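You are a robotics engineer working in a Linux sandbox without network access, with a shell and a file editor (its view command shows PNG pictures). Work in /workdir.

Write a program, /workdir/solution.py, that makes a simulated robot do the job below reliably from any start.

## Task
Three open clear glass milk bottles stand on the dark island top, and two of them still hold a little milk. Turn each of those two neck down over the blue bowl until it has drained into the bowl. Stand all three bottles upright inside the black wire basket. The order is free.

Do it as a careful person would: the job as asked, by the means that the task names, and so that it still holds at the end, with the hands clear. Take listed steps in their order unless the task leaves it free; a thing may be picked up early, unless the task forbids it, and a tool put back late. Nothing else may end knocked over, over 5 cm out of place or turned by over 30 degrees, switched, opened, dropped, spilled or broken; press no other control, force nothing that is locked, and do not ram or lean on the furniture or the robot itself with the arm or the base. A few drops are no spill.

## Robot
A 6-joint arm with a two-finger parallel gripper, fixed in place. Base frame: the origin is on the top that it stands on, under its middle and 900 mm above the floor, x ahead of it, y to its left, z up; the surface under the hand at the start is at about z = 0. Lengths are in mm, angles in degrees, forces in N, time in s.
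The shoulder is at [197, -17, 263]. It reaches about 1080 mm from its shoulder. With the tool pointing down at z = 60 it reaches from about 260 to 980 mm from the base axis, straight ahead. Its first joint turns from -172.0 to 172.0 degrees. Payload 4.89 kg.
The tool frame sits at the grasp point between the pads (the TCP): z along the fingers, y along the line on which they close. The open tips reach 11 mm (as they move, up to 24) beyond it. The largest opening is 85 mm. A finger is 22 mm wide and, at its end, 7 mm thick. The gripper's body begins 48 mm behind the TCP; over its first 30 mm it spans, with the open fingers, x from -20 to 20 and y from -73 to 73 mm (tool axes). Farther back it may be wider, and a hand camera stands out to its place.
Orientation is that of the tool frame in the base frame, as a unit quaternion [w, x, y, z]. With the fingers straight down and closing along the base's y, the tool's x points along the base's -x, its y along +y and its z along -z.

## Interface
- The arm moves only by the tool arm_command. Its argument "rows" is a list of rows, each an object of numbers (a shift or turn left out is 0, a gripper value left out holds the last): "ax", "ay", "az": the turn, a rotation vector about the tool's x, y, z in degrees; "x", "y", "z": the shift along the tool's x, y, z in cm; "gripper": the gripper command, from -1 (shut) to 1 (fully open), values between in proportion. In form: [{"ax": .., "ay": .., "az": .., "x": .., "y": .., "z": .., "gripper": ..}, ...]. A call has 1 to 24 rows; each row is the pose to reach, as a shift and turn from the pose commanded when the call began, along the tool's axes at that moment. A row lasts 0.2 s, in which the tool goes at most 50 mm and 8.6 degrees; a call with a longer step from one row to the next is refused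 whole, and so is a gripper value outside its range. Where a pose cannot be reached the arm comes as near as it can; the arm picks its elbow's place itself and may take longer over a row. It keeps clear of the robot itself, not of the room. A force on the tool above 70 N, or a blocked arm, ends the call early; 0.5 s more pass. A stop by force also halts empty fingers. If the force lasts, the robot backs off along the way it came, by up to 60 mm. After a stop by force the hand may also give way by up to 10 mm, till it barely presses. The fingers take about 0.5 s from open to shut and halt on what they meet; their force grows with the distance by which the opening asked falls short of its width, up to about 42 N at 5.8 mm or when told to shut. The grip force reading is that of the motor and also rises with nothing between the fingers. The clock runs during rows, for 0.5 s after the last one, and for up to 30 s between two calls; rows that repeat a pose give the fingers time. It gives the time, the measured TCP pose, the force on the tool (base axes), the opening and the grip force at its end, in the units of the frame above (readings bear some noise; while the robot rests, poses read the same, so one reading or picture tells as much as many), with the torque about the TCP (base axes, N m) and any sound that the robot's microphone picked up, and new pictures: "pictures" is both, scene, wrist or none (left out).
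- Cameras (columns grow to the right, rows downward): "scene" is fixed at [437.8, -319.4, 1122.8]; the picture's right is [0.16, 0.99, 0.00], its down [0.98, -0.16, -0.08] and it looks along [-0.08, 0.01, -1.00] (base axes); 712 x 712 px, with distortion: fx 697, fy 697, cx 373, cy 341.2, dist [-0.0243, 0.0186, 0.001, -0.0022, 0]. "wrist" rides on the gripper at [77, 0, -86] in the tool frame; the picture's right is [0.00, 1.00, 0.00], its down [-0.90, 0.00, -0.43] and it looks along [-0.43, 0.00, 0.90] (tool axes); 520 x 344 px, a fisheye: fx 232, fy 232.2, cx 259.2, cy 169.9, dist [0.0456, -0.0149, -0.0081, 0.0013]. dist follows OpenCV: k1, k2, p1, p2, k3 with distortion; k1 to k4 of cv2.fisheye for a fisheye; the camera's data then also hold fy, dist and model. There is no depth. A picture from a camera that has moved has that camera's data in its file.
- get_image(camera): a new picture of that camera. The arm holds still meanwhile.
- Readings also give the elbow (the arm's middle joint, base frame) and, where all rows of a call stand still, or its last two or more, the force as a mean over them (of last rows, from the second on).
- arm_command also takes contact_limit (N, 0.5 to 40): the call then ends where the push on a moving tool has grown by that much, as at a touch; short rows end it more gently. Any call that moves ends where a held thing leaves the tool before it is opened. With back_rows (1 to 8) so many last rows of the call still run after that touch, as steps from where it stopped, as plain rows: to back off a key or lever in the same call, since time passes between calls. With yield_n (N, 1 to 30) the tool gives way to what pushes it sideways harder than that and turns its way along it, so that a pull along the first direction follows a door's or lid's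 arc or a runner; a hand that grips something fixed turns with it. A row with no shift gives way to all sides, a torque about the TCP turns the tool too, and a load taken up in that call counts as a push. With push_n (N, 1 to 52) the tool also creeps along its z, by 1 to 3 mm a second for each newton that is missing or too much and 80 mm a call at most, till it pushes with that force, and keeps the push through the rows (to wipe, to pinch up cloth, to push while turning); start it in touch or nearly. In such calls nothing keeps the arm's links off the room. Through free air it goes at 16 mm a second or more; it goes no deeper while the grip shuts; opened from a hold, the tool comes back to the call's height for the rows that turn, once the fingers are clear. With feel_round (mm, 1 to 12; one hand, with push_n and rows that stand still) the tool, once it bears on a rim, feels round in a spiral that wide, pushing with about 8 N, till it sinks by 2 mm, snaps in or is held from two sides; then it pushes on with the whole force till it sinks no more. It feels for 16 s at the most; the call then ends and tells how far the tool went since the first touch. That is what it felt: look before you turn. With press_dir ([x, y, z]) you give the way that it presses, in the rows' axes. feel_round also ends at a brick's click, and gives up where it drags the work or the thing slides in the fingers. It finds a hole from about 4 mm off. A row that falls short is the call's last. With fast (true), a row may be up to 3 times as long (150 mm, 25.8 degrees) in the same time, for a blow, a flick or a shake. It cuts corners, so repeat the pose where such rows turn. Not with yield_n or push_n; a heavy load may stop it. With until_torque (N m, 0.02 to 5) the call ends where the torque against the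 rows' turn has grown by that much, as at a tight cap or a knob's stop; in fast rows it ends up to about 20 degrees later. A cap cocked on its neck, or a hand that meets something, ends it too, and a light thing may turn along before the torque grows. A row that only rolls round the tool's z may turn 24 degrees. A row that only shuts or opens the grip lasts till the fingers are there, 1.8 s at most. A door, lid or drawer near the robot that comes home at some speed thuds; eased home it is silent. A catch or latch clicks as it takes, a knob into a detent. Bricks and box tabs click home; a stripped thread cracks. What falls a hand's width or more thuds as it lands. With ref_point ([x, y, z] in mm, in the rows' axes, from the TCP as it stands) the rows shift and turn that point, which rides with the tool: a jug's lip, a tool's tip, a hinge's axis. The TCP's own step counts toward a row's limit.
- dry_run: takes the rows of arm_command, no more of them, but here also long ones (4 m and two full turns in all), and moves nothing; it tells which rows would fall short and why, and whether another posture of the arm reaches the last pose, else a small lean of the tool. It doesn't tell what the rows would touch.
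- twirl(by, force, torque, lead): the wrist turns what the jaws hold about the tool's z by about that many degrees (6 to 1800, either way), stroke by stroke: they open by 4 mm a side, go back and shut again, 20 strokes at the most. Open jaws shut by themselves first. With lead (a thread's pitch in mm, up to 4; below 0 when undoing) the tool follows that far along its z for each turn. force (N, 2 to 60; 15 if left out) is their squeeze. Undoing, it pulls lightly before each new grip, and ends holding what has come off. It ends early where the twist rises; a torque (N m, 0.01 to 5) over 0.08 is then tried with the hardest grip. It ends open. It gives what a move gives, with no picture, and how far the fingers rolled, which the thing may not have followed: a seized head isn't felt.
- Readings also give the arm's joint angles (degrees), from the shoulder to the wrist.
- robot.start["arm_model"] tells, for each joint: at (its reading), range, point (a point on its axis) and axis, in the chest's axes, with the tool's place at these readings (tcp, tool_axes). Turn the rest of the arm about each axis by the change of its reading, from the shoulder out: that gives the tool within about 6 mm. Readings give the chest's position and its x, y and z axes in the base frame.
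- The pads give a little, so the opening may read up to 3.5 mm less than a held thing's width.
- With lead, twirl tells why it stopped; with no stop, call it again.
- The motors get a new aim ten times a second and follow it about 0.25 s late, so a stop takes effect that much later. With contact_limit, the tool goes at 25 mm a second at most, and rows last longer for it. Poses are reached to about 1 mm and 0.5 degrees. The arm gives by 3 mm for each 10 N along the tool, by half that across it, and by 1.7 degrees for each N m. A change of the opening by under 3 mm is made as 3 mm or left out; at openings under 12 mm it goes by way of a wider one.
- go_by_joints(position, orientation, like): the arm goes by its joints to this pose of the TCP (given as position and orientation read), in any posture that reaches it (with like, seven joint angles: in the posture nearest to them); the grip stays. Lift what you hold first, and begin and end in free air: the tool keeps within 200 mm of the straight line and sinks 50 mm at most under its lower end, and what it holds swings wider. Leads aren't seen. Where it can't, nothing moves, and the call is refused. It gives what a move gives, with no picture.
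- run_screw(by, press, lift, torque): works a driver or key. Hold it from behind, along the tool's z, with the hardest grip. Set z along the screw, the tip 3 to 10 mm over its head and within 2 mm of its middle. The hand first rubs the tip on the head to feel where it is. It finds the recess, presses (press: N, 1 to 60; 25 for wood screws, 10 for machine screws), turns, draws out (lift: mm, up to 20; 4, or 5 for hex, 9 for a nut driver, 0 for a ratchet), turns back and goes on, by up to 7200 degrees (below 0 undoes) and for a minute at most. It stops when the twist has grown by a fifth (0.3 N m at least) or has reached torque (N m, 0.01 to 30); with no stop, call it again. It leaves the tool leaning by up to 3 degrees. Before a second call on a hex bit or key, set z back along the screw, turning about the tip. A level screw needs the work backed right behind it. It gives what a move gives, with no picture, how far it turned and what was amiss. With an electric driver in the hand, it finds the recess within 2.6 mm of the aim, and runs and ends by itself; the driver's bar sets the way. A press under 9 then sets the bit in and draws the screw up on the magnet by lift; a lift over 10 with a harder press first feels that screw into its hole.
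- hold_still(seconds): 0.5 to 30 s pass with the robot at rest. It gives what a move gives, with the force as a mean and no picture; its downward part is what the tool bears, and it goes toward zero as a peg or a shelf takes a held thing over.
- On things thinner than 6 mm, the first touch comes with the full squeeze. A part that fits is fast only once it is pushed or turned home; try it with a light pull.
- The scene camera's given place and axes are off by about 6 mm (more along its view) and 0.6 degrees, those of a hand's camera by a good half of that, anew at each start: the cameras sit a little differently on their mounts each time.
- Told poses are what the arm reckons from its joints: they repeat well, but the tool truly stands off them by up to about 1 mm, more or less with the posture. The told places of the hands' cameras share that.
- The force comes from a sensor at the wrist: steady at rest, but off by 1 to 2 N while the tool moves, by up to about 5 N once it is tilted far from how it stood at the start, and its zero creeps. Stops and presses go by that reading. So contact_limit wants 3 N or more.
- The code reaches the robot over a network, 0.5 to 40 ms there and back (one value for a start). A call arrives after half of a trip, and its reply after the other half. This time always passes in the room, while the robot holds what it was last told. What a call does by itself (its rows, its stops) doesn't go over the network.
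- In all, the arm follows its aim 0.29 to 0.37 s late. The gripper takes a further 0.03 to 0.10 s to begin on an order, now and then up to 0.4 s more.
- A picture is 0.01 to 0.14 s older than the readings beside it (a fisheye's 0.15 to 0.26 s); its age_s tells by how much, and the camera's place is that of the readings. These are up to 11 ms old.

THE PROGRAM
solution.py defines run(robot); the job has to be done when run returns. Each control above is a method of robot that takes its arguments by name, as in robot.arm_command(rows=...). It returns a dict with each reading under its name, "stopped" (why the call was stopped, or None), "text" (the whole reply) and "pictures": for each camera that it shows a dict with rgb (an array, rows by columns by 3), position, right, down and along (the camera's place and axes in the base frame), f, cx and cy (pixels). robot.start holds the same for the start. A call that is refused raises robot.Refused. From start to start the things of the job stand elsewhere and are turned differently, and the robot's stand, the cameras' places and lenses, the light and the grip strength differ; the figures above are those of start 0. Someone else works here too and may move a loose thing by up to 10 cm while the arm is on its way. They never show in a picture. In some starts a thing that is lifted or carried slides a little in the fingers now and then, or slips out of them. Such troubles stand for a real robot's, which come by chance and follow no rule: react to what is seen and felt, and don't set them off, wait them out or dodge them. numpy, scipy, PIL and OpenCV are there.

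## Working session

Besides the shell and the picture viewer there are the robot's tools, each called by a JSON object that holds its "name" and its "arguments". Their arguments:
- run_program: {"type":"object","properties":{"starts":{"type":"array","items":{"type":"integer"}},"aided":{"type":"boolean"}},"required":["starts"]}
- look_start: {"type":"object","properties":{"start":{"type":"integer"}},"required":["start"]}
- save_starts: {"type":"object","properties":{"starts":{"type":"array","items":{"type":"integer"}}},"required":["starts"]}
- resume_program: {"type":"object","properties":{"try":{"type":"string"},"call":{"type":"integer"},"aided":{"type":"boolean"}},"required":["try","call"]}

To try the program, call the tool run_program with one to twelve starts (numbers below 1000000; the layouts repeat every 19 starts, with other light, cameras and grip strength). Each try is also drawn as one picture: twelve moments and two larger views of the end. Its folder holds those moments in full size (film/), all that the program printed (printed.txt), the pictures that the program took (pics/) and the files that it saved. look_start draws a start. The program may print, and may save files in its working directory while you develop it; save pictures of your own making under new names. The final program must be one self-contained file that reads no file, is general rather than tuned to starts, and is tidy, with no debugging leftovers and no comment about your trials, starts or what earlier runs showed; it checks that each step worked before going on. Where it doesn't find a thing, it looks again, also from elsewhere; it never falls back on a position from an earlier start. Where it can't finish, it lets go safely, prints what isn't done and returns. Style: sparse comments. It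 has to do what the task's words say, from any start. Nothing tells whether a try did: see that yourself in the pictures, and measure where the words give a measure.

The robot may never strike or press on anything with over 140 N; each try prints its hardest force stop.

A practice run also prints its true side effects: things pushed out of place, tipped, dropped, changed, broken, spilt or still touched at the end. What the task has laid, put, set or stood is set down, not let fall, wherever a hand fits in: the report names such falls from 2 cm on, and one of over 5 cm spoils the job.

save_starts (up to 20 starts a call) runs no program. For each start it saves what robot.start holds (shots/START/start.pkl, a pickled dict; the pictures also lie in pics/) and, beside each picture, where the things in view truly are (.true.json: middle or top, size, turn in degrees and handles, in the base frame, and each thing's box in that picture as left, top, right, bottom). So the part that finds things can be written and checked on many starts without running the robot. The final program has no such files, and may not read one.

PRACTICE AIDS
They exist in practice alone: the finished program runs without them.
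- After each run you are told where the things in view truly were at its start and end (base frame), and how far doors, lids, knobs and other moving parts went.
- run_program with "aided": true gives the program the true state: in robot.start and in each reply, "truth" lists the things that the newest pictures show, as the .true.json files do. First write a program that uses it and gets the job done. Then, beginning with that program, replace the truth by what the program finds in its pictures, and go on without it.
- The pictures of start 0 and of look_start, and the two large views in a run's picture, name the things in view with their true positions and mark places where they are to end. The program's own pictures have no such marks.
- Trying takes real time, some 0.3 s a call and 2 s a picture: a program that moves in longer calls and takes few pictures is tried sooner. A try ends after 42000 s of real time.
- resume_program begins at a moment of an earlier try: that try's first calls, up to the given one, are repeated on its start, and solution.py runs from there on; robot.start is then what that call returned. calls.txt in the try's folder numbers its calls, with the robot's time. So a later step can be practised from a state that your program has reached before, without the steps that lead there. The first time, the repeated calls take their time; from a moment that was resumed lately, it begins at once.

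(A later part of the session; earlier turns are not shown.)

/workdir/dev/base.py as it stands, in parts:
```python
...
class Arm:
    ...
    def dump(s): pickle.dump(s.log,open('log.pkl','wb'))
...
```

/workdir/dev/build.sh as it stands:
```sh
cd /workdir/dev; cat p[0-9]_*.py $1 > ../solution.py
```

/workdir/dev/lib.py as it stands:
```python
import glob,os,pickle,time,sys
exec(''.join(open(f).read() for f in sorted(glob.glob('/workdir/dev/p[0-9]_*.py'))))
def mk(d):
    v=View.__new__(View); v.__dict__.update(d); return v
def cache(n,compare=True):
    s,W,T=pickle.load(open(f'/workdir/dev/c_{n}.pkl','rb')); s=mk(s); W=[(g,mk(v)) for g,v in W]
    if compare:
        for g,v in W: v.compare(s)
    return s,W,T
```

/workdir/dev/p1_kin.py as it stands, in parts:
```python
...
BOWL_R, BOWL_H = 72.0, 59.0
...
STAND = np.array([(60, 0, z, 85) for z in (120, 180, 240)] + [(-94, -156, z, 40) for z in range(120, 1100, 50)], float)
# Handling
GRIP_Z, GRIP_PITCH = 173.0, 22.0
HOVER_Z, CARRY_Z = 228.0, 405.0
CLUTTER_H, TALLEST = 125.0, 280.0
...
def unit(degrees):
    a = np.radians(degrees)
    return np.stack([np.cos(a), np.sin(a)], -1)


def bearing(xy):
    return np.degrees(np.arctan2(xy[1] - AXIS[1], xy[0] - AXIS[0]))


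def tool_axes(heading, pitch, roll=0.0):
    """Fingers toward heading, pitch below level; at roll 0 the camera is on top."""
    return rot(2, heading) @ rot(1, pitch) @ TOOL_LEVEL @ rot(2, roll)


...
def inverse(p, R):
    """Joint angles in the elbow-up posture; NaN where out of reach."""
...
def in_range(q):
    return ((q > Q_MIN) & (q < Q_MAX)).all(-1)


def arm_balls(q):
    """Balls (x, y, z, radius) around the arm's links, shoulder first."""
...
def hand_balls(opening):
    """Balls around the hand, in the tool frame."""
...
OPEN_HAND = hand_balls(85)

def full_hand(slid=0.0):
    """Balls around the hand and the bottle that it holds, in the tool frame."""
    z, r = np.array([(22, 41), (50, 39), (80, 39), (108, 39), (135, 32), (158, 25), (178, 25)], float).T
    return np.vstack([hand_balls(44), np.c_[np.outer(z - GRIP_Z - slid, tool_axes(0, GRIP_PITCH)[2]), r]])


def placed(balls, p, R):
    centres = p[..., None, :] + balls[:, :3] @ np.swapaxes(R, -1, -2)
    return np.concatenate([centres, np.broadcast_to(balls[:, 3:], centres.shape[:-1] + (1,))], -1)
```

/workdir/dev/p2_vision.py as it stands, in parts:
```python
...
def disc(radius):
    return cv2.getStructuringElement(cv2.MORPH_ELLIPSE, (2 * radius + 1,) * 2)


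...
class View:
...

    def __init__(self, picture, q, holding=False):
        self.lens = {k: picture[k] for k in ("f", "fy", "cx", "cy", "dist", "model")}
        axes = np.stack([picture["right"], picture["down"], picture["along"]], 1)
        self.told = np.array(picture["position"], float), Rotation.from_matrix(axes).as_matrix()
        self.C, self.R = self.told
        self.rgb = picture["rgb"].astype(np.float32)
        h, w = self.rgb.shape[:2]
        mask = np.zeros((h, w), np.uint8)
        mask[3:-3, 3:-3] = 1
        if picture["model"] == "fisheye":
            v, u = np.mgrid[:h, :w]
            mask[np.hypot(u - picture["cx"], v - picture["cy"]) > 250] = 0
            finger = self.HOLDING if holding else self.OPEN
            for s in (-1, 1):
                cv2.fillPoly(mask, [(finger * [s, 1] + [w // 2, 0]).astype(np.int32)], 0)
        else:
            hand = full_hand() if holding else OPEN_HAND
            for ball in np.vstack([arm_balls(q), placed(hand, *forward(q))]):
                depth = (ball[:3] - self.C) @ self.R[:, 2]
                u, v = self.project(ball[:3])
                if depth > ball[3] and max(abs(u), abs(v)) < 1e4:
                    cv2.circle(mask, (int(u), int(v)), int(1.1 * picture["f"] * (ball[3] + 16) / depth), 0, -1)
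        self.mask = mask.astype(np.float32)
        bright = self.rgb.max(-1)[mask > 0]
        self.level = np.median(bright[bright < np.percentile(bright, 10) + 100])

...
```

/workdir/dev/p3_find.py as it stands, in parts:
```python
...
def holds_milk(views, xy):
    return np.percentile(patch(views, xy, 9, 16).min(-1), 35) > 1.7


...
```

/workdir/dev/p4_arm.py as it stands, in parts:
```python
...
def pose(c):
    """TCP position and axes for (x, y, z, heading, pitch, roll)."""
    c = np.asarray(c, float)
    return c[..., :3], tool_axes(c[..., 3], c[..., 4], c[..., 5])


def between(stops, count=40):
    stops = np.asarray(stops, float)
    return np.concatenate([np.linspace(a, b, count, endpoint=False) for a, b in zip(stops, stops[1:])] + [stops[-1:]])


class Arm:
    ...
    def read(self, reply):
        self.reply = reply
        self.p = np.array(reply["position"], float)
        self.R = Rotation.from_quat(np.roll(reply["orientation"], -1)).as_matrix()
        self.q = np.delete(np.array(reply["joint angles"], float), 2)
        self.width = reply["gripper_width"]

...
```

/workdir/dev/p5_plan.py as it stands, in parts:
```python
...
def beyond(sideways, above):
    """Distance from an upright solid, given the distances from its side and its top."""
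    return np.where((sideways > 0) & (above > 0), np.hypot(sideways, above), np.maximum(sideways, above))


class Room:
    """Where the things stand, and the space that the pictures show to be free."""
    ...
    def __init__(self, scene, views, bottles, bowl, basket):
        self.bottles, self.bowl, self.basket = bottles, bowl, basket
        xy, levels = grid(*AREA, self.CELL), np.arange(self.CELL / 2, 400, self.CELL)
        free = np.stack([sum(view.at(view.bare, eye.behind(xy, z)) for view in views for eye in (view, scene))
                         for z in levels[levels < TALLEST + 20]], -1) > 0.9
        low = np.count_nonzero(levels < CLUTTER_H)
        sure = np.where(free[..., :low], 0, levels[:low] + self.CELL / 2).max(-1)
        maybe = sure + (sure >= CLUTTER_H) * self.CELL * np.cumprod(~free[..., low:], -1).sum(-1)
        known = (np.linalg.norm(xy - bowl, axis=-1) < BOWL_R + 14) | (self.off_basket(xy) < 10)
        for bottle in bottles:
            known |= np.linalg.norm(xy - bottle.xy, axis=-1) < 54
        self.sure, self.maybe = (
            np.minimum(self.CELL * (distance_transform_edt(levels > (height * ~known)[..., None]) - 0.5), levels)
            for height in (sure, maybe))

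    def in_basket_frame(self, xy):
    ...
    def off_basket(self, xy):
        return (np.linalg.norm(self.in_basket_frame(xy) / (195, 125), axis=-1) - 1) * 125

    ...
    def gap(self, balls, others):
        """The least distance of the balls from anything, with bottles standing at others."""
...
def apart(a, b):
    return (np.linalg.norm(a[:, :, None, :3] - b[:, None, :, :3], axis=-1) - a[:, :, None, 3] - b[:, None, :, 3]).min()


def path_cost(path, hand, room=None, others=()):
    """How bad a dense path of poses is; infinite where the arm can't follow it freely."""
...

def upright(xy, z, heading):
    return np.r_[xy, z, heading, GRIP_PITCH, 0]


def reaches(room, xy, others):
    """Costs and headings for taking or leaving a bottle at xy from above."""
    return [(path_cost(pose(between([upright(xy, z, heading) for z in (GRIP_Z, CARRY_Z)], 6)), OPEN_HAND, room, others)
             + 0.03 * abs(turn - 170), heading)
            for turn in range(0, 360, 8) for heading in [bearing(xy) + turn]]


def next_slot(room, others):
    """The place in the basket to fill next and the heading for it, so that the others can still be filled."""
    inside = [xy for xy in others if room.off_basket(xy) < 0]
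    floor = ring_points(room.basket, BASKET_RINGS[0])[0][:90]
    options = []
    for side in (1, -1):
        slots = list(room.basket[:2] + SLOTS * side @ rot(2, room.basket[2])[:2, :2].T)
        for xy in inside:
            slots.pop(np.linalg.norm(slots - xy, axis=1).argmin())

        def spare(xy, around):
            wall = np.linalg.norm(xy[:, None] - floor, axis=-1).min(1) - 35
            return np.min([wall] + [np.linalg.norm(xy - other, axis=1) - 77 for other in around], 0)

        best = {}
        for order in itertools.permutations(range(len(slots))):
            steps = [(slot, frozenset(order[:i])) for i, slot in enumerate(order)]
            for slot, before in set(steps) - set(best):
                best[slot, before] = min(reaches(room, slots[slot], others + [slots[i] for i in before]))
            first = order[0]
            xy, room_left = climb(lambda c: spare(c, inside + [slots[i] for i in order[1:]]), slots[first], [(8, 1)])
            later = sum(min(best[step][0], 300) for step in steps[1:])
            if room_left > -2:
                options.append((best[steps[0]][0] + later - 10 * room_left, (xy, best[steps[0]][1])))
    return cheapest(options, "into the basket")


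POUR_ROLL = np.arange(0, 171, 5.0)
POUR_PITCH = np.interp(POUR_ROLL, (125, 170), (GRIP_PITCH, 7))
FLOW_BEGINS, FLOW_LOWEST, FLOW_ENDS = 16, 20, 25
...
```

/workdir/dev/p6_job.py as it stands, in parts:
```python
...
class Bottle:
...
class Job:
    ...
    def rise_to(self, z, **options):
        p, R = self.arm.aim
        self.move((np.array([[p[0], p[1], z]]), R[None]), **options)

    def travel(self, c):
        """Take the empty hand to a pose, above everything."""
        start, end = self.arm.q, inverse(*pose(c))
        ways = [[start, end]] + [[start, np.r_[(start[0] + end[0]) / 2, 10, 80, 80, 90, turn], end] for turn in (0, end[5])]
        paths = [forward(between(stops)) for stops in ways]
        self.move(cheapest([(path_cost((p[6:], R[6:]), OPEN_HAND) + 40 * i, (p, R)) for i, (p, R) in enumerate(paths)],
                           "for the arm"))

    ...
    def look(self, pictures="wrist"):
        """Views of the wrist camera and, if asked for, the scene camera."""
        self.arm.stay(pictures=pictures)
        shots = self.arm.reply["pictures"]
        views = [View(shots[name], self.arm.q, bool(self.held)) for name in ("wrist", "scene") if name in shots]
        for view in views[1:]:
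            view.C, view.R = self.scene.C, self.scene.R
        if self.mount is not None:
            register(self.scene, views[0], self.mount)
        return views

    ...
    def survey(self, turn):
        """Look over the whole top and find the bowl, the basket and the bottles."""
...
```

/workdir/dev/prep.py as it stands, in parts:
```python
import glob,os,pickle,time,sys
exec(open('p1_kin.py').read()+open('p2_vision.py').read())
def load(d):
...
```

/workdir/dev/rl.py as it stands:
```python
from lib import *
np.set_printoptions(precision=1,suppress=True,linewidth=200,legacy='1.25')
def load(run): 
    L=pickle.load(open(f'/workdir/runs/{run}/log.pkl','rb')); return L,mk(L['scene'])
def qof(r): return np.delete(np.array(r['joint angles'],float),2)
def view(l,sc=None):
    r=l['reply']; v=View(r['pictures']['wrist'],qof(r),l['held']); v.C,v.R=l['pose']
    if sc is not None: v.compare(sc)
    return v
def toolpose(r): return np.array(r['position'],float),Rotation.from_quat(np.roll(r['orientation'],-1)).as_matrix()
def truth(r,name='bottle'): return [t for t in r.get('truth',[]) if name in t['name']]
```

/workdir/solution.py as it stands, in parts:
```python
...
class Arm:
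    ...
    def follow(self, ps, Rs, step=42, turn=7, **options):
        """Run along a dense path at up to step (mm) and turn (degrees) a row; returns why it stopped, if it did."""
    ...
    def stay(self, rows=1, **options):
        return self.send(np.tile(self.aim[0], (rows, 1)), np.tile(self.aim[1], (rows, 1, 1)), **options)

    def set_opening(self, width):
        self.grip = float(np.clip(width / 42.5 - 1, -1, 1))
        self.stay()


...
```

{"name": "run_program", "arguments": {"starts": [1,3,5,10,11], "aided": true}}

```text
start 1: the program ran to its end; ended at 451 s after 221 calls; force stops 0; side effects: milk bottle broken; milk bottle was dropped, not set down; capped milk bottle was let fall 6131 cm into its place; picture: runs/011_start1/film.png
truly, at the start (base frame, mm): capped milk bottle middle [270.0, 184.0, 95.0], turned 141.0 degrees; soup bowl middle [205.0, 347.0, 30.0], turned -135.0 degrees; wire basket top [575.0, -248.0, 4.0], turned -141.0 degrees; capped milk bottle middle [498.0, 139.0, 95.0], turned 42.0 degrees; capped milk bottle middle [454.0, 274.0, 95.0], turned 48.0 degrees; jar lid middle [452.0, 481.0, 99.0], turned -135.0 degrees; batter bowl middle [290.0, 559.0, 46.0], turned -135.0 degrees; egg middle [64.0, 393.0, 36.0], turned -131.0 degrees; milk jug middle [97.0, 208.0, 60.0], turned -55.0 degrees; egg middle [30.0, 354.0, 36.0], turned -131.0 degrees; empty jar middle [452.0, 481.0, 52.0], turned -135.0 degrees; egg middle [25.0, 428.0, 36.0], turned -131.0 degrees; egg middle [-9.0, 388.0, 36.0], turned -131.0 degrees; small egg rack middle [11.0, 371.0, 18.0], turned -131.0 degrees
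truly, at the end (base frame, mm): capped milk bottle middle [270.0, 184.0, 95.0], turned 141.0 degrees; soup bowl middle [205.0, 347.0, 30.0], turned -135.0 degrees; wire basket top [575.0, -248.0, 4.0], turned -141.0 degrees; capped milk bottle middle [498.0, 139.0, 95.0], turned 42.0 degrees; capped milk bottle middle [-200540.0, -207708.0, -60874.0], turned -69.0 degrees
truly, parts that move: pepper mill top turns from 0 (shut) to 360 (open) degrees: -0 at the start, -0 to -0 on the way, -0 at the end; hob front right knob turns from 0 (shut) to 160 (open) degrees: 0 at the start, 0 to 0 on the way, 0 at the end

start 3: the program ran to its end; ended at 336 s after 166 calls; force stops 0; side effects: milk bottle tipped; milk bottle was dropped, not set down; picture: runs/011_start3/film.png
truly, at the start (base frame, mm): capped milk bottle middle [346.0, -218.0, 95.0], turned -2.0 degrees; soup bowl middle [381.0, -21.0, 30.0], turned -84.0 degrees; wire basket top [325.0, -610.0, 4.0], turned -180.0 degrees; capped milk bottle middle [406.0, -309.0, 95.0], turned 89.0 degrees; capped milk bottle middle [657.0, -136.0, 95.0], turned -175.0 degrees; preserve jar middle [540.0, -450.0, 46.0], turned -110.0 degrees; wire basket middle [325.0, -610.0, 52.0], turned -180.0 degrees; breakfast cup middle [643.0, -424.0, 33.0], turned -165.0 degrees; dish cloth middle [248.0, -372.0, 1.0], its own corners [[350.0, -260.0, 3.0], [142.0, -269.0, 1.0], [150.0, -478.0, 1.0], [358.0, -469.0, 2.0]], 100% lying open; breakfast cup middle [634.0, -294.0, 33.0], turned 160.0 degrees
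truly, at the end (base frame, mm): capped milk bottle middle [346.0, -218.0, 95.0], turned -2.0 degrees; soup bowl middle [381.0, -21.0, 30.0], turned -84.0 degrees; capped milk bottle middle [396.0, -282.0, 95.0], turned 89.0 degrees; capped milk bottle middle [1380.0, 86.0, -866.0], turned -73.0 degrees; preserve jar middle [540.0, -450.0, 46.0], turned -110.0 degrees; dish cloth middle [248.0, -372.0, 1.0], its own corners [[350.0, -260.0, 3.0], [142.0, -269.0, 1.0], [150.0, -478.0, 1.0], [358.0, -469.0, 2.0]], 100% lying open; breakfast cup middle [634.0, -294.0, 33.0], turned 160.0 degrees
truly, parts that move: pepper mill top turns from 0 (shut) to 360 (open) degrees: -0 at the start, -0 to -0 on the way, -0 at the end

start 5: the program ran to its end; ended at 337 s after 174 calls; force stops 0; side effects: milk bottle broken; milk bottle broken; spilled 28 ml or g; milk bottle was dropped, not set down; milk bottle was dropped, not set down; something was spilt; picture: runs/011_start5/film.png
truly, at the start (base frame, mm): capped milk bottle middle [400.0, -200.0, 95.0], turned -180.0 degrees; soup bowl middle [381.0, -30.0, 30.0], turned 4.0 degrees; wire basket top [237.0, -668.0, 4.0], turned -178.0 degrees; capped milk bottle middle [470.0, -350.0, 95.0], turned -180.0 degrees; capped milk bottle middle [513.0, -123.0, 95.0], turned 9.0 degrees; preserve jar middle [540.0, -500.0, 46.0], turned -110.0 degrees; dish cloth middle [248.0, -422.0, 1.0], its own corners [[350.0, -310.0, 3.0], [142.0, -319.0, 1.0], [150.0, -528.0, 1.0], [358.0, -519.0, 2.0]], 100% lying open
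truly, at the end (base frame, mm): capped milk bottle middle [-286651.0, -5196.0, -60805.0], turned 125.0 degrees; soup bowl middle [381.0, -30.0, 30.0], turned 4.0 degrees; capped milk bottle middle [469.0, -341.0, 95.0], turned -170.0 degrees; capped milk bottle middle [-288647.0, -5221.0, -60807.0], turned 45.0 degrees; preserve jar middle [540.0, -500.0, 46.0], turned -110.0 degrees; breakfast cup middle [634.0, -344.0, 33.0], turned 160.0 degrees; breakfast cup middle [643.0, -474.0, 33.0], turned -165.0 degrees; jar lid middle [660.0, -80.0, 99.0], turned -180.0 degrees
truly, parts that move: pepper mill top turns from 0 (shut) to 360 (open) degrees: -0 at the start, -0 to -0 on the way, -0 at the end

start 10: the program ran to its end; ended at 332 s after 163 calls; force stops 0; side effects: milk bottle tipped; breakfast cup was pushed out of place; milk bottle was dropped, not set down; capped milk bottle was let fall 33 cm into its place; picture: runs/011_start10/film.png
truly, at the start (base frame, mm): capped milk bottle middle [420.0, -144.0, 95.0], turned 80.0 degrees; soup bowl middle [390.0, 100.0, 30.0], turned -180.0 degrees; wire basket top [325.0, -560.0, 4.0], turned -180.0 degrees; capped milk bottle middle [480.0, -282.0, 95.0], turned 81.0 degrees; capped milk bottle middle [530.0, -80.0, 95.0], turned -180.0 degrees; jar lid middle [660.0, 20.0, 99.0], turned -180.0 degrees; breakfast cup middle [634.0, -244.0, 33.0], turned 160.0 degrees; empty jar middle [660.0, 20.0, 52.0], turned -180.0 degrees; preserve jar middle [540.0, -400.0, 46.0], turned -110.0 degrees; breakfast cup middle [643.0, -374.0, 33.0], turned -165.0 degrees
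truly, at the end (base frame, mm): capped milk bottle middle [395.0, -132.0, 95.0], turned 92.0 degrees; soup bowl middle [390.0, 100.0, 30.0], turned -180.0 degrees; wire basket top [325.0, -560.0, 4.0], turned -180.0 degrees; capped milk bottle middle [480.0, -282.0, 95.0], turned 81.0 degrees; capped milk bottle middle [562.0, -149.0, 34.0], turned -151.0 degrees; jar lid middle [660.0, 20.0, 99.0], turned -180.0 degrees
truly, parts that move: pepper mill top turns from 0 (shut) to 360 (open) degrees: -0 at the start, -0 to -0 on the way, -0 at the end; hob front right knob turns from 0 (shut) to 160 (open) degrees: 0 at the start, 0 to 0 on the way, 0 at the end

start 11: the program ran to its end; ended at 218 s after 110 calls; force stops 0; side effects: none; picture: runs/011_start11/film.png
truly, at the start (base frame, mm): capped milk bottle middle [375.0, -85.0, 95.0], turned -89.0 degrees; soup bowl middle [390.0, 50.0, 30.0], turned -180.0 degrees; wire basket top [325.0, -610.0, 4.0], turned -180.0 degrees; capped milk bottle middle [421.0, -340.0, 95.0], turned 2.0 degrees; capped milk bottle middle [581.0, -136.0, 95.0], turned -5.0 degrees; batter bowl middle [600.0, 140.0, 46.0], turned -180.0 degrees; jar lid middle [660.0, -30.0, 99.0], turned -180.0 degrees; empty jar middle [660.0, -30.0, 52.0], turned -180.0 degrees; egg middle [324.0, 183.0, 36.0], turned -176.0 degrees; egg middle [320.0, 235.0, 36.0], turned -176.0 degrees
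truly, at the end (base frame, mm): capped milk bottle middle [375.0, -85.0, 95.0], turned -89.0 degrees; soup bowl middle [390.0, 50.0, 30.0], turned -180.0 degrees; capped milk bottle middle [421.0, -340.0, 95.0], turned 2.0 degrees; capped milk bottle middle [582.0, -110.0, 95.0], turned 18.0 degrees; jar lid middle [660.0, -30.0, 99.0], turned -180.0 degrees; empty jar middle [660.0, -30.0, 52.0], turned -180.0 degrees; breakfast cup middle [634.0, -294.0, 33.0], turned 160.0 degrees; batter bowl middle [600.0, 140.0, 46.0], turned -180.0 degrees; breakfast cup middle [643.0, -424.0, 33.0], turned -165.0 degrees; preserve jar middle [540.0, -450.0, 46.0], turned -110.0 degrees
truly, parts that move: pepper mill top turns from 0 (shut) to 360 (open) degrees: -0 at the start, -0 to -0 on the way, -0 at the end
```

```bash
cd /workdir/runs; for i in 1 3 5 10 11; do echo "== $i"; python - <<E
import re
for blk in open('011_start$i/notes.txt').read().split('--- '):
    ls=blk.strip().split('\n')
    o=[]
    for l in ls:
        m=re.match(r'(\w+) w(\S+) f(\S+) L(\S+) a(\S+) y(\S+) tilt(\S+) yaw(\S+)',l)
        if not m: o.append(l[:150]); continue
        if m[1]=='hover': o.append('yaw'+m[8])
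        elif m[1]=='shut': o.append(f'w{m[2]} f{m[3]} L{m[4]} a{m[5]}')
        elif m[1]=='left': o.append(f'left tilt{m[7]}')
        elif m[1] in('back','up'): o.append(f'{m[1]}:{m[5]} L{m[4]} w{m[2]}')
        else: o.append(f'{m[1]}:{m[5]}')
    print(' | '.join(o))
E
done
```

```text
== 1

z173 g22 heading 211 | yaw48.0 | w41.5 f26.0 L79.5 a22.2 | up:21.8 L79.2 w41.5 | p20:22.0 | p30:23.3 | p42:24.2 | p56:70.9 | back:70.4 L84.8 w40.1 | left tilt0
z177 g22 heading 163 | yaw9.0 | w41.3 f25.7 L82.4 a21.9 | up:22.0 L82.2 w41.3 | p20:47.8 | back:47.9 L85.6 w40.3 | left tilt0
z177 g10 heading 156 | yaw6.0 | w42.0 f25.6 L81.9 a10.4 | up:10.0 L82.2 w42.0 | p20:10.4 | p30:51.2 | back:50.8 L86.5 w40.3 | left tilt0
z173 g10 heading 157 | yaw-1.0 | w40.3 f25.5 L78.3 a10.5 | up:10.9 L78.0 w40.3 | p20:10.9 | p30:11.1 | p42:11.5 | p56:11.1 | p75:71.6 | back:71.1 L85.1 w40.1 | left tilt0
z168 g10 heading 157 | yaw-44.0 | w43.2 f25.8 L73.0 a10.6 | up:10.6 L73.2 w43.2 | p20:27.8 | back:28.5 L77.1 w42.5 | left tilt0
z175 g0 heading 150 | yaw-44.0 | w42.5 f25.5 L80.0 a0.0 | up:0.0 L79.7 w42.5 | p20:-0.1 | p30:41.9 | back:42.4 L85.1 w40.3 | left tilt0
z90 g22 heading 152 | yaw-53.0 | w68.9 f25.1 L4.9 a177.3 | up:-171.9 L5.0 w68.9 | p20:-176.1 | p30:-176.7 | p42:-179.5 | p56:179.7 | back:178.5 L4.6 w68.4 |                                                 ~~~~~~~~~~~^^^^^^^^^^^^^^ |   File "solution.py", line 812, in rise_to |     self.move((np.array([[p[0], p[1], z]]), R[None]), **options) |     ~~~~~~~~~^^^^^^^^^^^^^^^^^^^^^^^^^^^^^^^^^^^^^^^^^^^^^^^^^^^ |   File "solution.py", line 804, in move |     raise Trouble(f"the arm did not get there ({stopped})") | <run_path>.Trouble: the arm did not get there (None)
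== 3

z173 g22 heading 67 | yaw-175.0 | w41.8 f21.5 L78.2 a21.6 | up:22.1 L78.2 w41.8 | p20:22.1 | p30:22.7 | p42:23.2 | p56:70.9 | back:70.8 L84.4 w40.0 | left tilt0
z177 g22 heading 206 | yaw89.0 | w41.0 f21.8 L81.9 a21.9 | up:21.7 L82.1 w41.0 | p20:48.3 | back:48.3 L84.8 w40.3 | left tilt0
z177 g10 heading 29 | yaw93.0 | w41.0 f22.3 L81.9 a9.9 | up:9.5 L82.0 w41.0 | p20:36.4 | back:36.7 L84.7 w40.3 | left tilt0
z173 g10 heading 110 | yaw96.0 | w42.5 f21.8 L77.9 a10.3 | up:10.2 L78.0 w42.5 | p20:31.7 | back:31.7 L81.1 w40.3 | left tilt0
z168 g10 heading 110 | yaw88.0 | w42.8 f21.8 L73.4 a10.4 | up:12.4 L73.9 w42.8 | p20:29.4 | back:29.6 L77.5 w42.1 | left tilt0
z175 g0 heading 111 | yaw88.0 | w40.3 f21.7 L80.1 a0.6 | up:1.0 L80.3 w40.3 | p20:0.7 | p30:1.0 | p42:2.0 | p56:42.0 | back:42.1 L91.9 w40.0 | left tilt0 | skip 90 22 | skip 80 22
== 5

z173 g22 heading 121 | yaw9.0 | w42.0 f23.5 L78.2 a22.5 | up:25.3 L78.4 w41.6 | p20:35.2 | p30:35.2 | p42:35.3 | p56:68.6 | back:67.3 L381.0 w0.0 | left tilt0
z177 g22 heading 138 | yaw-180.0 | w43.6 f23.8 L81.8 a21.8 | up:21.9 L82.0 w43.6 | p20:21.4 | p30:45.0 | back:45.3 L81.7 w43.6 | left tilt0
z177 g10 heading 146 | yaw178.0 | w42.4 f23.7 L82.0 a10.1 | up:10.2 L81.9 w42.4 | p20:35.5 | back:35.9 L85.0 w40.4 | left tilt0
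z173 g10 heading 146 | yaw169.0 | w40.4 f23.5 L78.1 a9.6 | up:10.0 L77.8 w40.4 | p20:9.9 | p30:10.3 | p42:10.9 | p56:42.6 | back:19.7 L396.3 w0.0 | left tilt0
z168 g10 heading 96 | yaw-180.0 | w45.6 f22.9 L72.6 a9.7 | up:9.9 L72.6 w45.6 | p20:24.9 | back:24.6 L73.7 w44.4 | left tilt0
z175 g0 heading 88 | yaw179.0 | w43.6 f24.0 L79.8 a0.2 | up:-0.3 L79.4 w43.6 | p20:-0.4 | p30:0.1 | p42:45.6 | back:45.5 L79.6 w42.8 | left tilt0 | skip 90 22 | skip 80 22
== 10

z173 g22 heading 110 | yaw-180.0 | w41.2 f25.8 L78.6 a21.7 | up:22.0 L78.2 w41.2 | p20:21.8 | p30:21.5 | p42:23.2 | p56:60.4 | back:60.3 L83.0 w40.4 | left tilt0
z177 g22 heading 120 | yaw178.0 | w42.4 f26.2 L82.4 a21.9 | up:22.2 L82.4 w42.4 | p20:22.6 | p30:21.7 | p42:22.8 | p56:75.5 | back:73.1 L378.7 w0.0 | left tilt0
z177 g10 heading 170 | yaw80.0 | w43.6 f26.2 L81.8 a10.0 | up:10.2 L81.8 w43.6 | p20:10.2 | p30:10.1 | p42:10.0 | p56:69.2 | back:69.3 L80.0 w43.2 | left tilt0
z173 g10 heading 162 | yaw81.0 | w43.2 f25.6 L78.3 a10.4 | up:10.6 L78.3 w43.2 | p20:10.2 | p30:10.1 | p42:10.4 | p56:10.6 | p75:71.1 | back:71.2 L85.2 w40.0 | left tilt0 | skip 168 10 | skip 175 0 | skip 90 22 | skip 80 22
== 11

z173 g22 heading 81 | yaw-5.0 | w43.7 f22.6 L77.8 a22.4 | up:21.9 L77.8 w43.7 | p20:22.3 | p30:22.4 | p42:38.8 | back:38.4 L78.3 w43.7 | left tilt0
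z177 g22 heading 82 | yaw1.0 | w42.9 f22.7 L82.3 a22.0 | up:22.4 L81.9 w42.9 | p20:22.0 | p30:22.3 | p42:53.8 | back:53.8 L86.4 w41.1 | left tilt0
z177 g10 heading 83 | yaw10.0 | w41.4 f22.9 L81.6 a10.3 | up:10.5 L82.2 w41.4 | p20:10.6 | p30:48.8 | back:48.5 L86.0 w40.3 | left tilt0
z173 g10 heading 83 | yaw15.0 | w40.3 f22.3 L77.6 a9.7 | tion.py", line 812, in rise_to |     self.move((np.array([[p[0], p[1], z]]), R[None]), **options) |     ~~~~~~~~~^^^^^^^^^^^^^^^^^^^^^^^^^^^^^^^^^^^^^^^^^^^^^^^^^^^ |   File "solution.py", line 804, in move |     raise Trouble(f"the arm did not get there ({stopped})") | <run_path>.Trouble: the arm did not get there (stopped in row 6: the held thing left the tool; the commanded pose is now the measured one)
```

```bash
cd /workdir/dev
cat t9.py; cat > mkrooms.py <<'E'
from lib import *
for n in range(19,38):
    s,W,T=cache(n); V=[v for g,v in W if g=='survey']
    T=T if isinstance(T,list) else list(T.values())[0]
    print(n,type(T),len(V)); break
E
python - <<'E'
import pickle
s,W,T=pickle.load(open('/workdir/dev/c_19.pkl','rb')); print(type(T), list(T)[:30] if isinstance(T,dict) else T[:2])
E
```

```text
from lib import *
from types import SimpleNamespace as NS
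np.set_printoptions(precision=0,suppress=True,linewidth=200)
def true_gap(balls,T):
    O=np.array([(t['centre'][0],t['centre'][1],max(t['size'][:2])/2 if 'pan' not in t['name'] else 150,t['centre'][2]+t['size'][2]/2) for t in T['all'].values() if t.get('size') and not any(k in t['name'] for k in('basket','bottle','soup'))])
    return (beyond(np.linalg.norm(balls[...,None,:2]-O[:,:2],axis=-1)-O[:,2],balls[...,None,2]-O[:,3])-balls[...,None,3]).min()
def allballs(path,hand): 
    P=pose(path); return np.concatenate([arm_balls(inverse(*P))[:,19:],placed(hand,*P)],1)
for n in (map(int,sys.argv[1:]) if len(sys.argv)>1 else range(19,38)):
    s,W,T=cache(n); V=[v for g,v in W if g=='survey']; t0=time.time()
    F=find_bottles(V,grid(*AREA,4),14); t1=time.time()
    B=[NS(xy=xy,milk=holds_milk(V,xy)) for _,xy in F[:3]]
    err=max(np.linalg.norm(T['bottles']-b.xy,axis=1).min() for b in B)
    room=Room(s,V,B,T['bowl'],T['basket']); t2=time.time()
    print(n,'sc',[round(float(f[0]),2) for f in F[:4]],'err %.1f'%err,end=' ')
    B.sort(key=lambda b:(b.milk,np.linalg.norm(b.xy-room.bowl)))
    for b in B:
        oth=[o.xy for o in B if o is not b]
        c,h=min(reaches(room,b.xy,oth)); print('| g%.0f@%.0f/%.0f'%(c,(h-bearing(b.xy))%360,true_gap(allballs([upright(b.xy,GRIP_Z,h)],hand_balls(85)),T)),end=' '); cur=upright(b.xy,CARRY_Z,h)
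        hand=full_hand()
        def carry(a,b): return ''.join('y' if np.isfinite(path_cost(p,hand,room,oth)) else 'n' for p in carry_paths(a,b))
        if b.milk:
            t3=time.time(); c,p=min(pours(room,oth,0),key=lambda o:o[0]); t3=time.time()-t3; nx=np.r_[p[0,:2],CARRY_Z,p[0,3:]]
            print(carry(cur,nx),'p%.0f@%.0f r%.0f z%.0f,%.0f,%.0f/%.0f'%(c,(p[0,3]-bearing(room.bowl))%360,p[-1,5],p[20,2],p[24,2],p[-1,2],true_gap(allballs(p,hand),T)),end=' '); cur=nx
        t4=time.time(); xy,h=next_slot(room,oth); t4=time.time()-t4; b.xy=xy
        print(carry(cur,upright(xy,CARRY_Z,h)),'s',room.in_basket_frame(xy),'%.0f@%.0f/%.0f'%(path_cost(pose([upright(xy,GRIP_Z,h)]),OPEN_HAND,room,oth),(h-bearing(xy))%360,true_gap(allballs([upright(xy,GRIP_Z,h)],hand_balls(85)),T)),end=' ')
    print('t %.1f %.1f %.1f'%(t1-t0,t2-t1,t3),flush=True)
<class 'dict'> ['bottles', 'bowl', 'basket', 'all']
```

```bash
cd /workdir/dev; cat > mkrooms.py <<'E'
from lib import *
for n in range(19,38):
    s,W,T=cache(n); V=[v for g,v in W if g=='survey']
    B=[Bottle(xy,bool(holds_milk(V,xy))) for xy in T['bottles']]
    r=Room(s,V,B,T['bowl'],T['basket'])
    d=dict(r.__dict__); d['bottles']=[(b.xy,b.milk) for b in B]; d['sure']=r.sure.astype(np.float16); d['maybe']=r.maybe.astype(np.float16)
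    pickle.dump((d,T),open(f'r_{n}.pkl','wb'))
E
cat >> rl.py <<'E'
def room_of(n):
    d,T=pickle.load(open(f'/workdir/dev/r_{n}.pkl','rb')); r=Room.__new__(Room); r.__dict__.update(d)
    r.sure,r.maybe=r.sure.astype(np.float32),r.maybe.astype(np.float32); r.bottles=[Bottle(*b) for b in r.bottles]; return r,T
def true_gap(balls,T):
    O=np.array([(t['centre'][0],t['centre'][1],max(t['size'][:2])/2 if 'pan' not in t['name'] else 150,t['centre'][2]+t['size'][2]/2) for t in T['all'].values() if t.get('size') and not any(k in t['name'] for k in('basket','bottle','soup'))])
    return (beyond(np.linalg.norm(balls[...,None,:2]-O[:,:2],axis=-1)-O[:,2],balls[...,None,2]-O[:,3])-balls[...,None,3]).min()
def allballs(path,hand): 
    P=pose(path); return np.concatenate([arm_balls(inverse(*P))[:,19:],placed(hand,*P)],1)
E
time python mkrooms.py
cat > t10.py <<'E'
from rl import *
for n in range(19,38):
    room,T=room_of(n); M=[b for b in room.bottles if b.milk]
    print(n,'d%.0f'%np.linalg.norm(M[0].xy-M[1].xy),end=' ')
    for z,a in ((85,15),(85,22),(85,30),(98,22),(98,30)):
        o=[]
        for b in M:
            oth=[m.xy for m in M if m is not b]
            cs=[(path_cost(pose(between([np.r_[b.xy-4*unit(h),zz,h,a,0] for zz in (z,405)],8)),OPEN_HAND,room,oth),h) for t in range(0,360,8) for h in [bearing(b.xy)+t]]
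            c,h=min(cs); o.append('%3.0f/%2d'%(c,sum(c<40 for c,_ in cs)))
        print('|',' '.join(o),end=' ')
    print()
E
python t10.py
```

```text
19 d137 |   6/ 5  25/ 2 |   6/ 4   9/ 7 |   7/ 4   0/ 8 |   0/ 4   0/ 7 |   2/ 5   0/ 9 
20 d232 |   9/ 8   7/ 6 |   5/11   1/12 |   2/10   0/15 |   0/15   0/14 |   0/15   0/17 
21 d237 |  35/ 1   0/ 6 |  31/ 2   0/14 |  33/ 2   0/21 |  18/ 3   0/18 |  19/ 4   0/24 
22 d109 |  28/ 5  34/ 1 |  27/ 6  26/13 |  16/ 6   0/19 |  24/ 7   7/14 |  12/ 6   0/21 
23 d363 | inf/ 0  34/ 1 | inf/ 0  17/ 2 | inf/ 0  10/ 5 | inf/ 0  13/ 3 | inf/ 0   6/ 6 
24 d166 |   0/ 9   5/ 4 |   0/13   0/11 |   0/19   0/16 |   0/17   0/13 |   0/19   0/18 
25 d166 |   4/ 6   7/ 4 |   7/12   1/ 9 |   0/17   0/13 |   3/15   0/11 |   0/17   0/17 
26 d173 |   5/ 5   7/ 3 |   5/ 4   1/ 8 |   0/ 8   0/12 |   4/ 6   0/ 9 |   0/13   0/13 
27 d293 |  41/ 0   5/ 6 |  15/ 3   0/12 |   1/ 7   0/24 |   9/ 3   0/17 |   1/11   0/24 
28 d306 |  16/ 1  19/ 3 |  10/ 5  14/12 |   8/ 8   1/22 |  10/ 5   0/17 |   8/ 8   0/27 
29 d150 | inf/ 0  21/ 2 |  22/ 2   5/ 5 |   8/ 8   0/ 6 |   4/13   1/ 6 |   0/18   0/10 
30 d259 |  36/ 1   3/ 5 |  28/ 2   1/ 9 |  27/ 2   0/20 |  19/ 4   0/15 |  18/ 4   0/22 
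31 d157 |   0/10  21/ 2 |   0/14   8/ 2 |   0/19   5/ 4 |   0/16   5/ 3 |   0/22   1/ 4 
32 d220 |   0/16   7/ 2 |   0/20  13/ 4 |   0/22  10/ 4 |   0/20   4/ 4 |   0/22   4/ 6 
33 d101 | inf/ 0  15/ 1 | inf/ 0   2/ 7 | inf/ 0   0/13 | inf/ 0   2/ 9 | inf/ 0   0/13 
34 d226 |   0/ 8   0/ 5 |   0/11   0/ 9 |   0/14   0/18 |   0/14   0/12 |   0/19   0/24 
35 d270 |   0/19   7/ 4 |   0/23   2/ 8 |   0/23   0/12 |   0/25   0/10 |   0/26   0/12 
36 d186 |  12/ 4   1/ 5 |   1/ 4   0/10 |   2/ 5   0/19 |   0/ 6   0/14 |   0/ 6   0/20 
37 d330 |   0/13   1/ 7 |   0/16   0/10 |   0/18   0/14 |   0/25   0/11 |   0/26   0/16 
real	1m40.966s
user	2m18.006s
sys	0m2.094s
```

```bash
cd /workdir/dev; cat > t11.py <<'E'
from rl import *
ims=[]
for n in (23,33,21,30):
    room,T=room_of(n); M=[b for b in room.bottles if b.milk]; b=M[0]; oth=[M[1].xy]
    print(n,b.xy,oth,room.bowl)
    for t in range(0,360,20):
        h=bearing(b.xy)+t; path=pose(between([np.r_[b.xy-4*unit(h),zz,h,28,0] for zz in (90,405)],8)); q=inverse(*path)
        if not in_range(q).all(): print(t,'range',end='; '); continue
        arm,hand=arm_balls(q),placed(OPEN_HAND,*path); outer=np.concatenate([arm[:,19:],hand],1)
        print(t,'self%.0f st%.0f room%.0f true%.0f'%(min(apart(hand,arm[:,:27]),apart(arm[:,30:],arm[:,:12])),apart(outer,STAND[None]),room.gap(outer,oth).min(),true_gap(outer,T)),end='; ')
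    print()
    hm=(room.sure<0).sum(-1)*8; im=cv2.applyColorMap(np.clip(hm*2,0,255).astype(np.uint8),cv2.COLORMAP_VIRIDIS); im=cv2.resize(im,None,fx=4,fy=4,interpolation=cv2.INTER_NEAREST)
    P=lambda xy:(int((xy[1]+960)/2),int(xy[0]/2))
    for m in room.bottles: cv2.circle(im,P(m.xy),18,(255,255,255) if m.milk else (0,0,255),2)
    cv2.circle(im,P(room.bowl),36,(255,100,0),2); cv2.circle(im,P(room.basket),60,(0,0,0),2); ims.append(im)
cv2.imwrite('a.png',np.vstack([np.hstack(ims[:2]),np.hstack(ims[2:])]))
E
python t11.py
```

```text
23 [568. -66.] [array([ 427., -400.])] [ 416. -195.]
0 range; 20 self39 st81 room-33 true-30; 40 self82 st116 room-8 true8; 60 self135 st139 room-7 true3; 80 self148 st145 room-8 true-5; 100 self141 st180 room-19 true-13; 120 self135 st232 room-22 true-16; 140 self129 st281 room-26 true-13; 160 self91 st308 room-29 true-24; 180 self57 st308 room-29 true-30; 200 self33 st308 room-29 true-20; 220 self31 st309 room-29 true-13; 240 self58 st282 room-29 true-16; 260 self103 st226 room-29 true-15; 280 self111 st176 room-29 true-15; 300 self67 st156 room-25 true-15; 320 self40 st133 room-34 true-4; 340 range; 
33 [316. -98.] [array([ 416., -112.])] [396.  61.]
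0 range; 20 range; 40 range; 60 range; 80 self15 st80 room-12 true78; 100 self56 st108 room-5 true90; 120 self102 st126 room-13 true106; 140 self113 st137 room-33 true109; 160 self90 st143 room-46 true105; 180 self69 st150 room-46 true91; 200 self53 st151 room-57 true79; 220 self49 st142 room-37 true73; 240 self59 st122 room-36 true56; 260 self88 st97 room-17 true35; 280 range; 300 range; 320 range; 340 range; 
21 [ 381. -118.] [array([ 409., -353.])] [397.  15.]
0 range; 20 range; 40 range; 60 self59 st70 room-5 true74; 80 self99 st107 room7 true91; 100 self130 st123 room-6 true97; 120 self138 st134 room-50 true109; 140 self122 st146 room3 true101; 160 self94 st166 room-6 true80; 180 self69 st182 room-4 true86; 200 self51 st187 room-1 true64; 220 self47 st177 room-6 true45; 240 self61 st152 room-3 true56; 260 self95 st118 room-16 true57; 280 self93 st93 room-9 true50; 300 range; 320 range; 340 range; 
30 [375. -85.] [array([ 421., -340.])] [390.  50.]
0 range; 20 range; 40 range; 60 range; 80 self80 st113 room6 true66; 100 self113 st128 room-1 true71; 120 self138 st137 room-30 true83; 140 self120 st148 room-2 true97; 160 self93 st166 room-6 true87; 180 self69 st180 room-12 true82; 200 self52 st183 room-7 true46; 220 self48 st171 room-9 true54; 240 self61 st144 room-13 true53; 260 self93 st107 room-13 true47; 280 self91 st79 room-13 true27; 300 range; 320 range; 340 range; 
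```

View /workdir/dev/a.png

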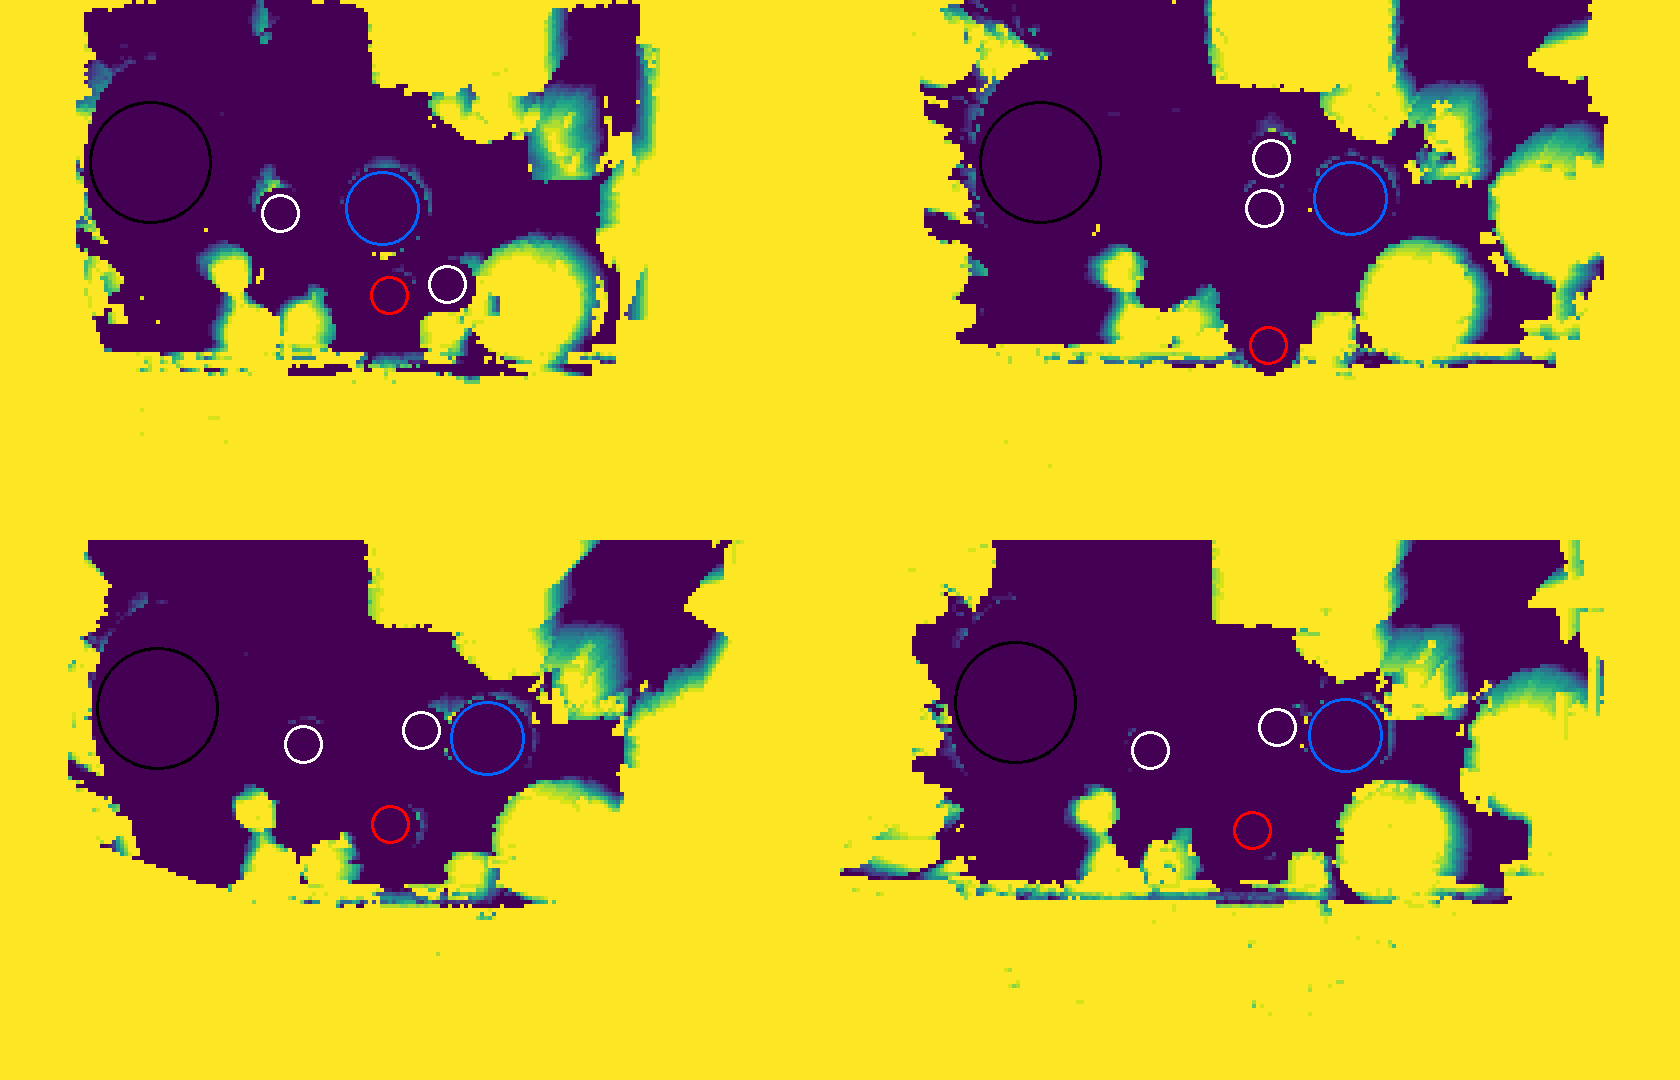

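```bash
cd /workdir/dev; python - <<'E'
import re
s=open('p1_kin.py').read()
s=s.replace('''GRIP_Z, GRIP_PITCH = 173.0, 22.0
''','')
a=s.index('def full_hand'); b=s.index('def placed')
s=s[:a]+'''class Grip:
    """A hold on an upright bottle: its height, the fingers' slope, how short of the middle, and the width."""

    def __init__(self, z, pitch, short, width):
        self.z, self.pitch, self.short, self.width = z, pitch, short, width
        self.ahead, _, self.up = tool_axes(0, pitch)

    def at(self, xy, z, heading):
        return np.r_[xy - self.short * unit(heading), z, heading, self.pitch, 0]

    def on_axis(self, z, slid):
        """Points of the held bottle's axis, in the tool frame."""
        return self.short * self.ahead + np.multiply.outer(z - self.z - slid, self.up)

    def balls(self, slid=0.0):
        """Balls around the hand and the held bottle, in the tool frame."""
        z, r = np.array([(22, 41), (50, 39), (80, 39), (108, 39), (135, 32), (158, 25), (178, 25)], float).T
        return np.vstack([hand_balls(self.width), np.c_[self.on_axis(z, slid), r]])


NECK, BODY = Grip(173, 22, 0, 43), Grip(90, 26, 4, 71)


'''+s[b:]
open('p1_kin.py','w').write(s)

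s=open('p2_vision.py').read()
s=s.replace("def __init__(self, picture, q, holding=False):","def __init__(self, picture, q, grip=None):")
s=s.replace("finger = self.HOLDING if holding else self.OPEN","finger = self.HOLDING if grip is NECK else self.OPEN")
s=s.replace("hand = full_hand() if holding else OPEN_HAND","hand = grip.balls() if grip else OPEN_HAND")
open('p2_vision.py','w').write(s)

s=open('p5_plan.py').read()
s=s.replace('''        known = (np.linalg.norm(xy - bowl, axis=-1) < BOWL_R + 14) | (self.off_basket(xy) < 10)
        for bottle in bottles:
            known |= np.linalg.norm(xy - bottle.xy, axis=-1) < 54
        self.sure, self.maybe = (
            np.minimum(self.CELL * (distance_transform_edt(levels > (height * ~known)[..., None]) - 0.5), levels)
            for height in (sure, maybe))
''','''        off = np.min([np.linalg.norm(xy - bowl, axis=-1) - BOWL_R, self.off_basket(xy)]
                     + [np.linalg.norm(xy - bottle.xy, axis=-1) - 40 for bottle in bottles], 0)

        def field(height):
            height = np.float32(height * (off > 12))
            height = np.where(off < 45, cv2.morphologyEx(height, cv2.MORPH_OPEN, disc(2)), height)
            return np.minimum(self.CELL * (distance_transform_edt(levels > height[..., None]) - 0.5), levels)

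        self.sure, self.maybe = field(sure), field(maybe)
''')
a=s.index('def upright'); b=s.index('def next_slot')
s=s[:a]+'''def reaches(room, grip, xy, others):
    """Costs and headings for taking or leaving a bottle at xy from above."""
    return [(path_cost(pose(between([grip.at(xy, z, heading) for z in (grip.z, CARRY_Z)], 8)), OPEN_HAND, room, others)
             + 0.03 * abs(turn - 170), heading)
            for turn in range(0, 360, 8) for heading in [bearing(xy) + turn]]


'''+s[b:]
s=s.replace("reaches(room, slots[slot]","reaches(room, NECK, slots[slot]")
s=s.replace("(GRIP_PITCH, 7))","(BODY.pitch, 7))")
open('p5_plan.py','w').write(s)
s=open('p6_job.py').read()
s=s.replace("bool(self.held))","None)")
open('p6_job.py','w').write(s)
E
cat > ex8.py <<'E'
import pickle, traceback
np.set_printoptions(precision=1, suppress=True, linewidth=200, legacy="1.25")
def run(robot):
    job = Job(robot); A = job.arm; out = []; log = []
    def st(tag):
        A.stay(pictures='wrist'); log.append(dict(tag=tag, reply=A.reply, held=None, pose=None, grip=(G.z, G.pitch, G.short)))
        t = min([t for t in A.reply['truth'] if 'bottle' in t['name'] and 'centre' in t], key=lambda t: np.linalg.norm(np.array(t['centre']) - A.p))
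        d = A.R.T @ (np.array(t['centre']) - A.p) - G.on_axis(95, 0)
        out.append(f"{tag}:[{d @ G.ahead:.0f},{d[1]:.0f},{d @ G.up:.0f}] w{A.width} t{t['tilt'] - np.degrees(np.arccos(np.clip((A.R @ G.up)[2],-1,1))):.0f}" + (f" yaw{(t['yaw']-h)%45:.0f} f{A.reply['finger_force']}" if tag in ('shut',) else ''))
        return np.array(t['centre'])
    try:
        job.survey(0); room = job.room
        b = [b for b in room.bottles if not b.milk][0]
        for k, (z, g, s) in enumerate(((90, 26, 4), (90, 26, 4), (80, 26, 4), (100, 26, 4), (90, 26, -3), (90, 32, 4), (90, 15, 0), (80, 26, -3))):
            G = Grip(z, g, s, 71)
            others = job.others(b)
            opts = []
            for (cost, h), side in itertools.product(reaches(room, G, b.xy, others), (1, -1)):
                top = G.at(b.xy, 430, h)
                stops = [top + [0, 0, 0, 0, 20, 0], top, top + [0, 0, 0, 0, 0, 90 * side], top + [0, 0, 0, 0, 0, 130 * side], top + [0, 0, 0, 0, 10 - g, 165 * side]]
                if cost < 60:
                    opts.append((cost + 10 * np.random.rand() + path_cost(pose(between(stops, 8)), G.balls(), room, others), h, stops))
            cost, h, stops = min(opts, key=lambda o: o[0], default=(np.inf, 0, 0))
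            if not np.isfinite(cost):
                out.append(f"\nskip {z} {g}"); continue
            out.append(f"\nz{z} g{g} s{s} h{h:.0f}")
            job.travel(stops[1]); job.rise_to(240); b.xy = st('hover')[:2]; out.pop()
            A.follow(*pose([G.at(b.xy, 240, h)])); job.rise_to(z, step=15); st('around'); out.pop(); A.set_opening(0); st('shut')
            job.rise_to(z + 30, step=8); st('lift')
            job.rise_to(430, step=25)
            A.follow(*pose(between(stops[1::-1], 6)), turn=4); st('p20')
            A.follow(*pose(between(stops[:3], 6)), turn=4); st('r90')
            A.follow(*pose(between(stops[2:], 6)), turn=3); A.stay(8); st('r165')
            A.follow(*pose(between(stops[:0:-1], 6)), turn=5); st('back')
            if A.width < 55: break
            A.follow(*pose([G.at(b.xy, z + 35, h)]), step=25)
            A.follow(*pose([G.at(b.xy, z - 10, h)]), step=4, contact_limit=4.5); out.append(f"touch{A.p[2] - z:.0f}"); A.set_opening(85); job.rise_to(240, step=15)
            c = st('left'); out.pop(); out.append(f"moved{np.linalg.norm(c[:2] - b.xy):.0f}"); b.xy = c[:2]; job.rise_to(400)
            if abs(c[2] - 95) > 3: break
    except Exception:
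        out.append(traceback.format_exc()[-200:])
    open('notes.txt', 'w').write(' '.join(out) + '\n'); pickle.dump(dict(looks=log), open('log.pkl', 'wb'))
E
sh build.sh ex8.py; python -c "exec(open('../solution.py').read())"
```

```text
(no output)
```

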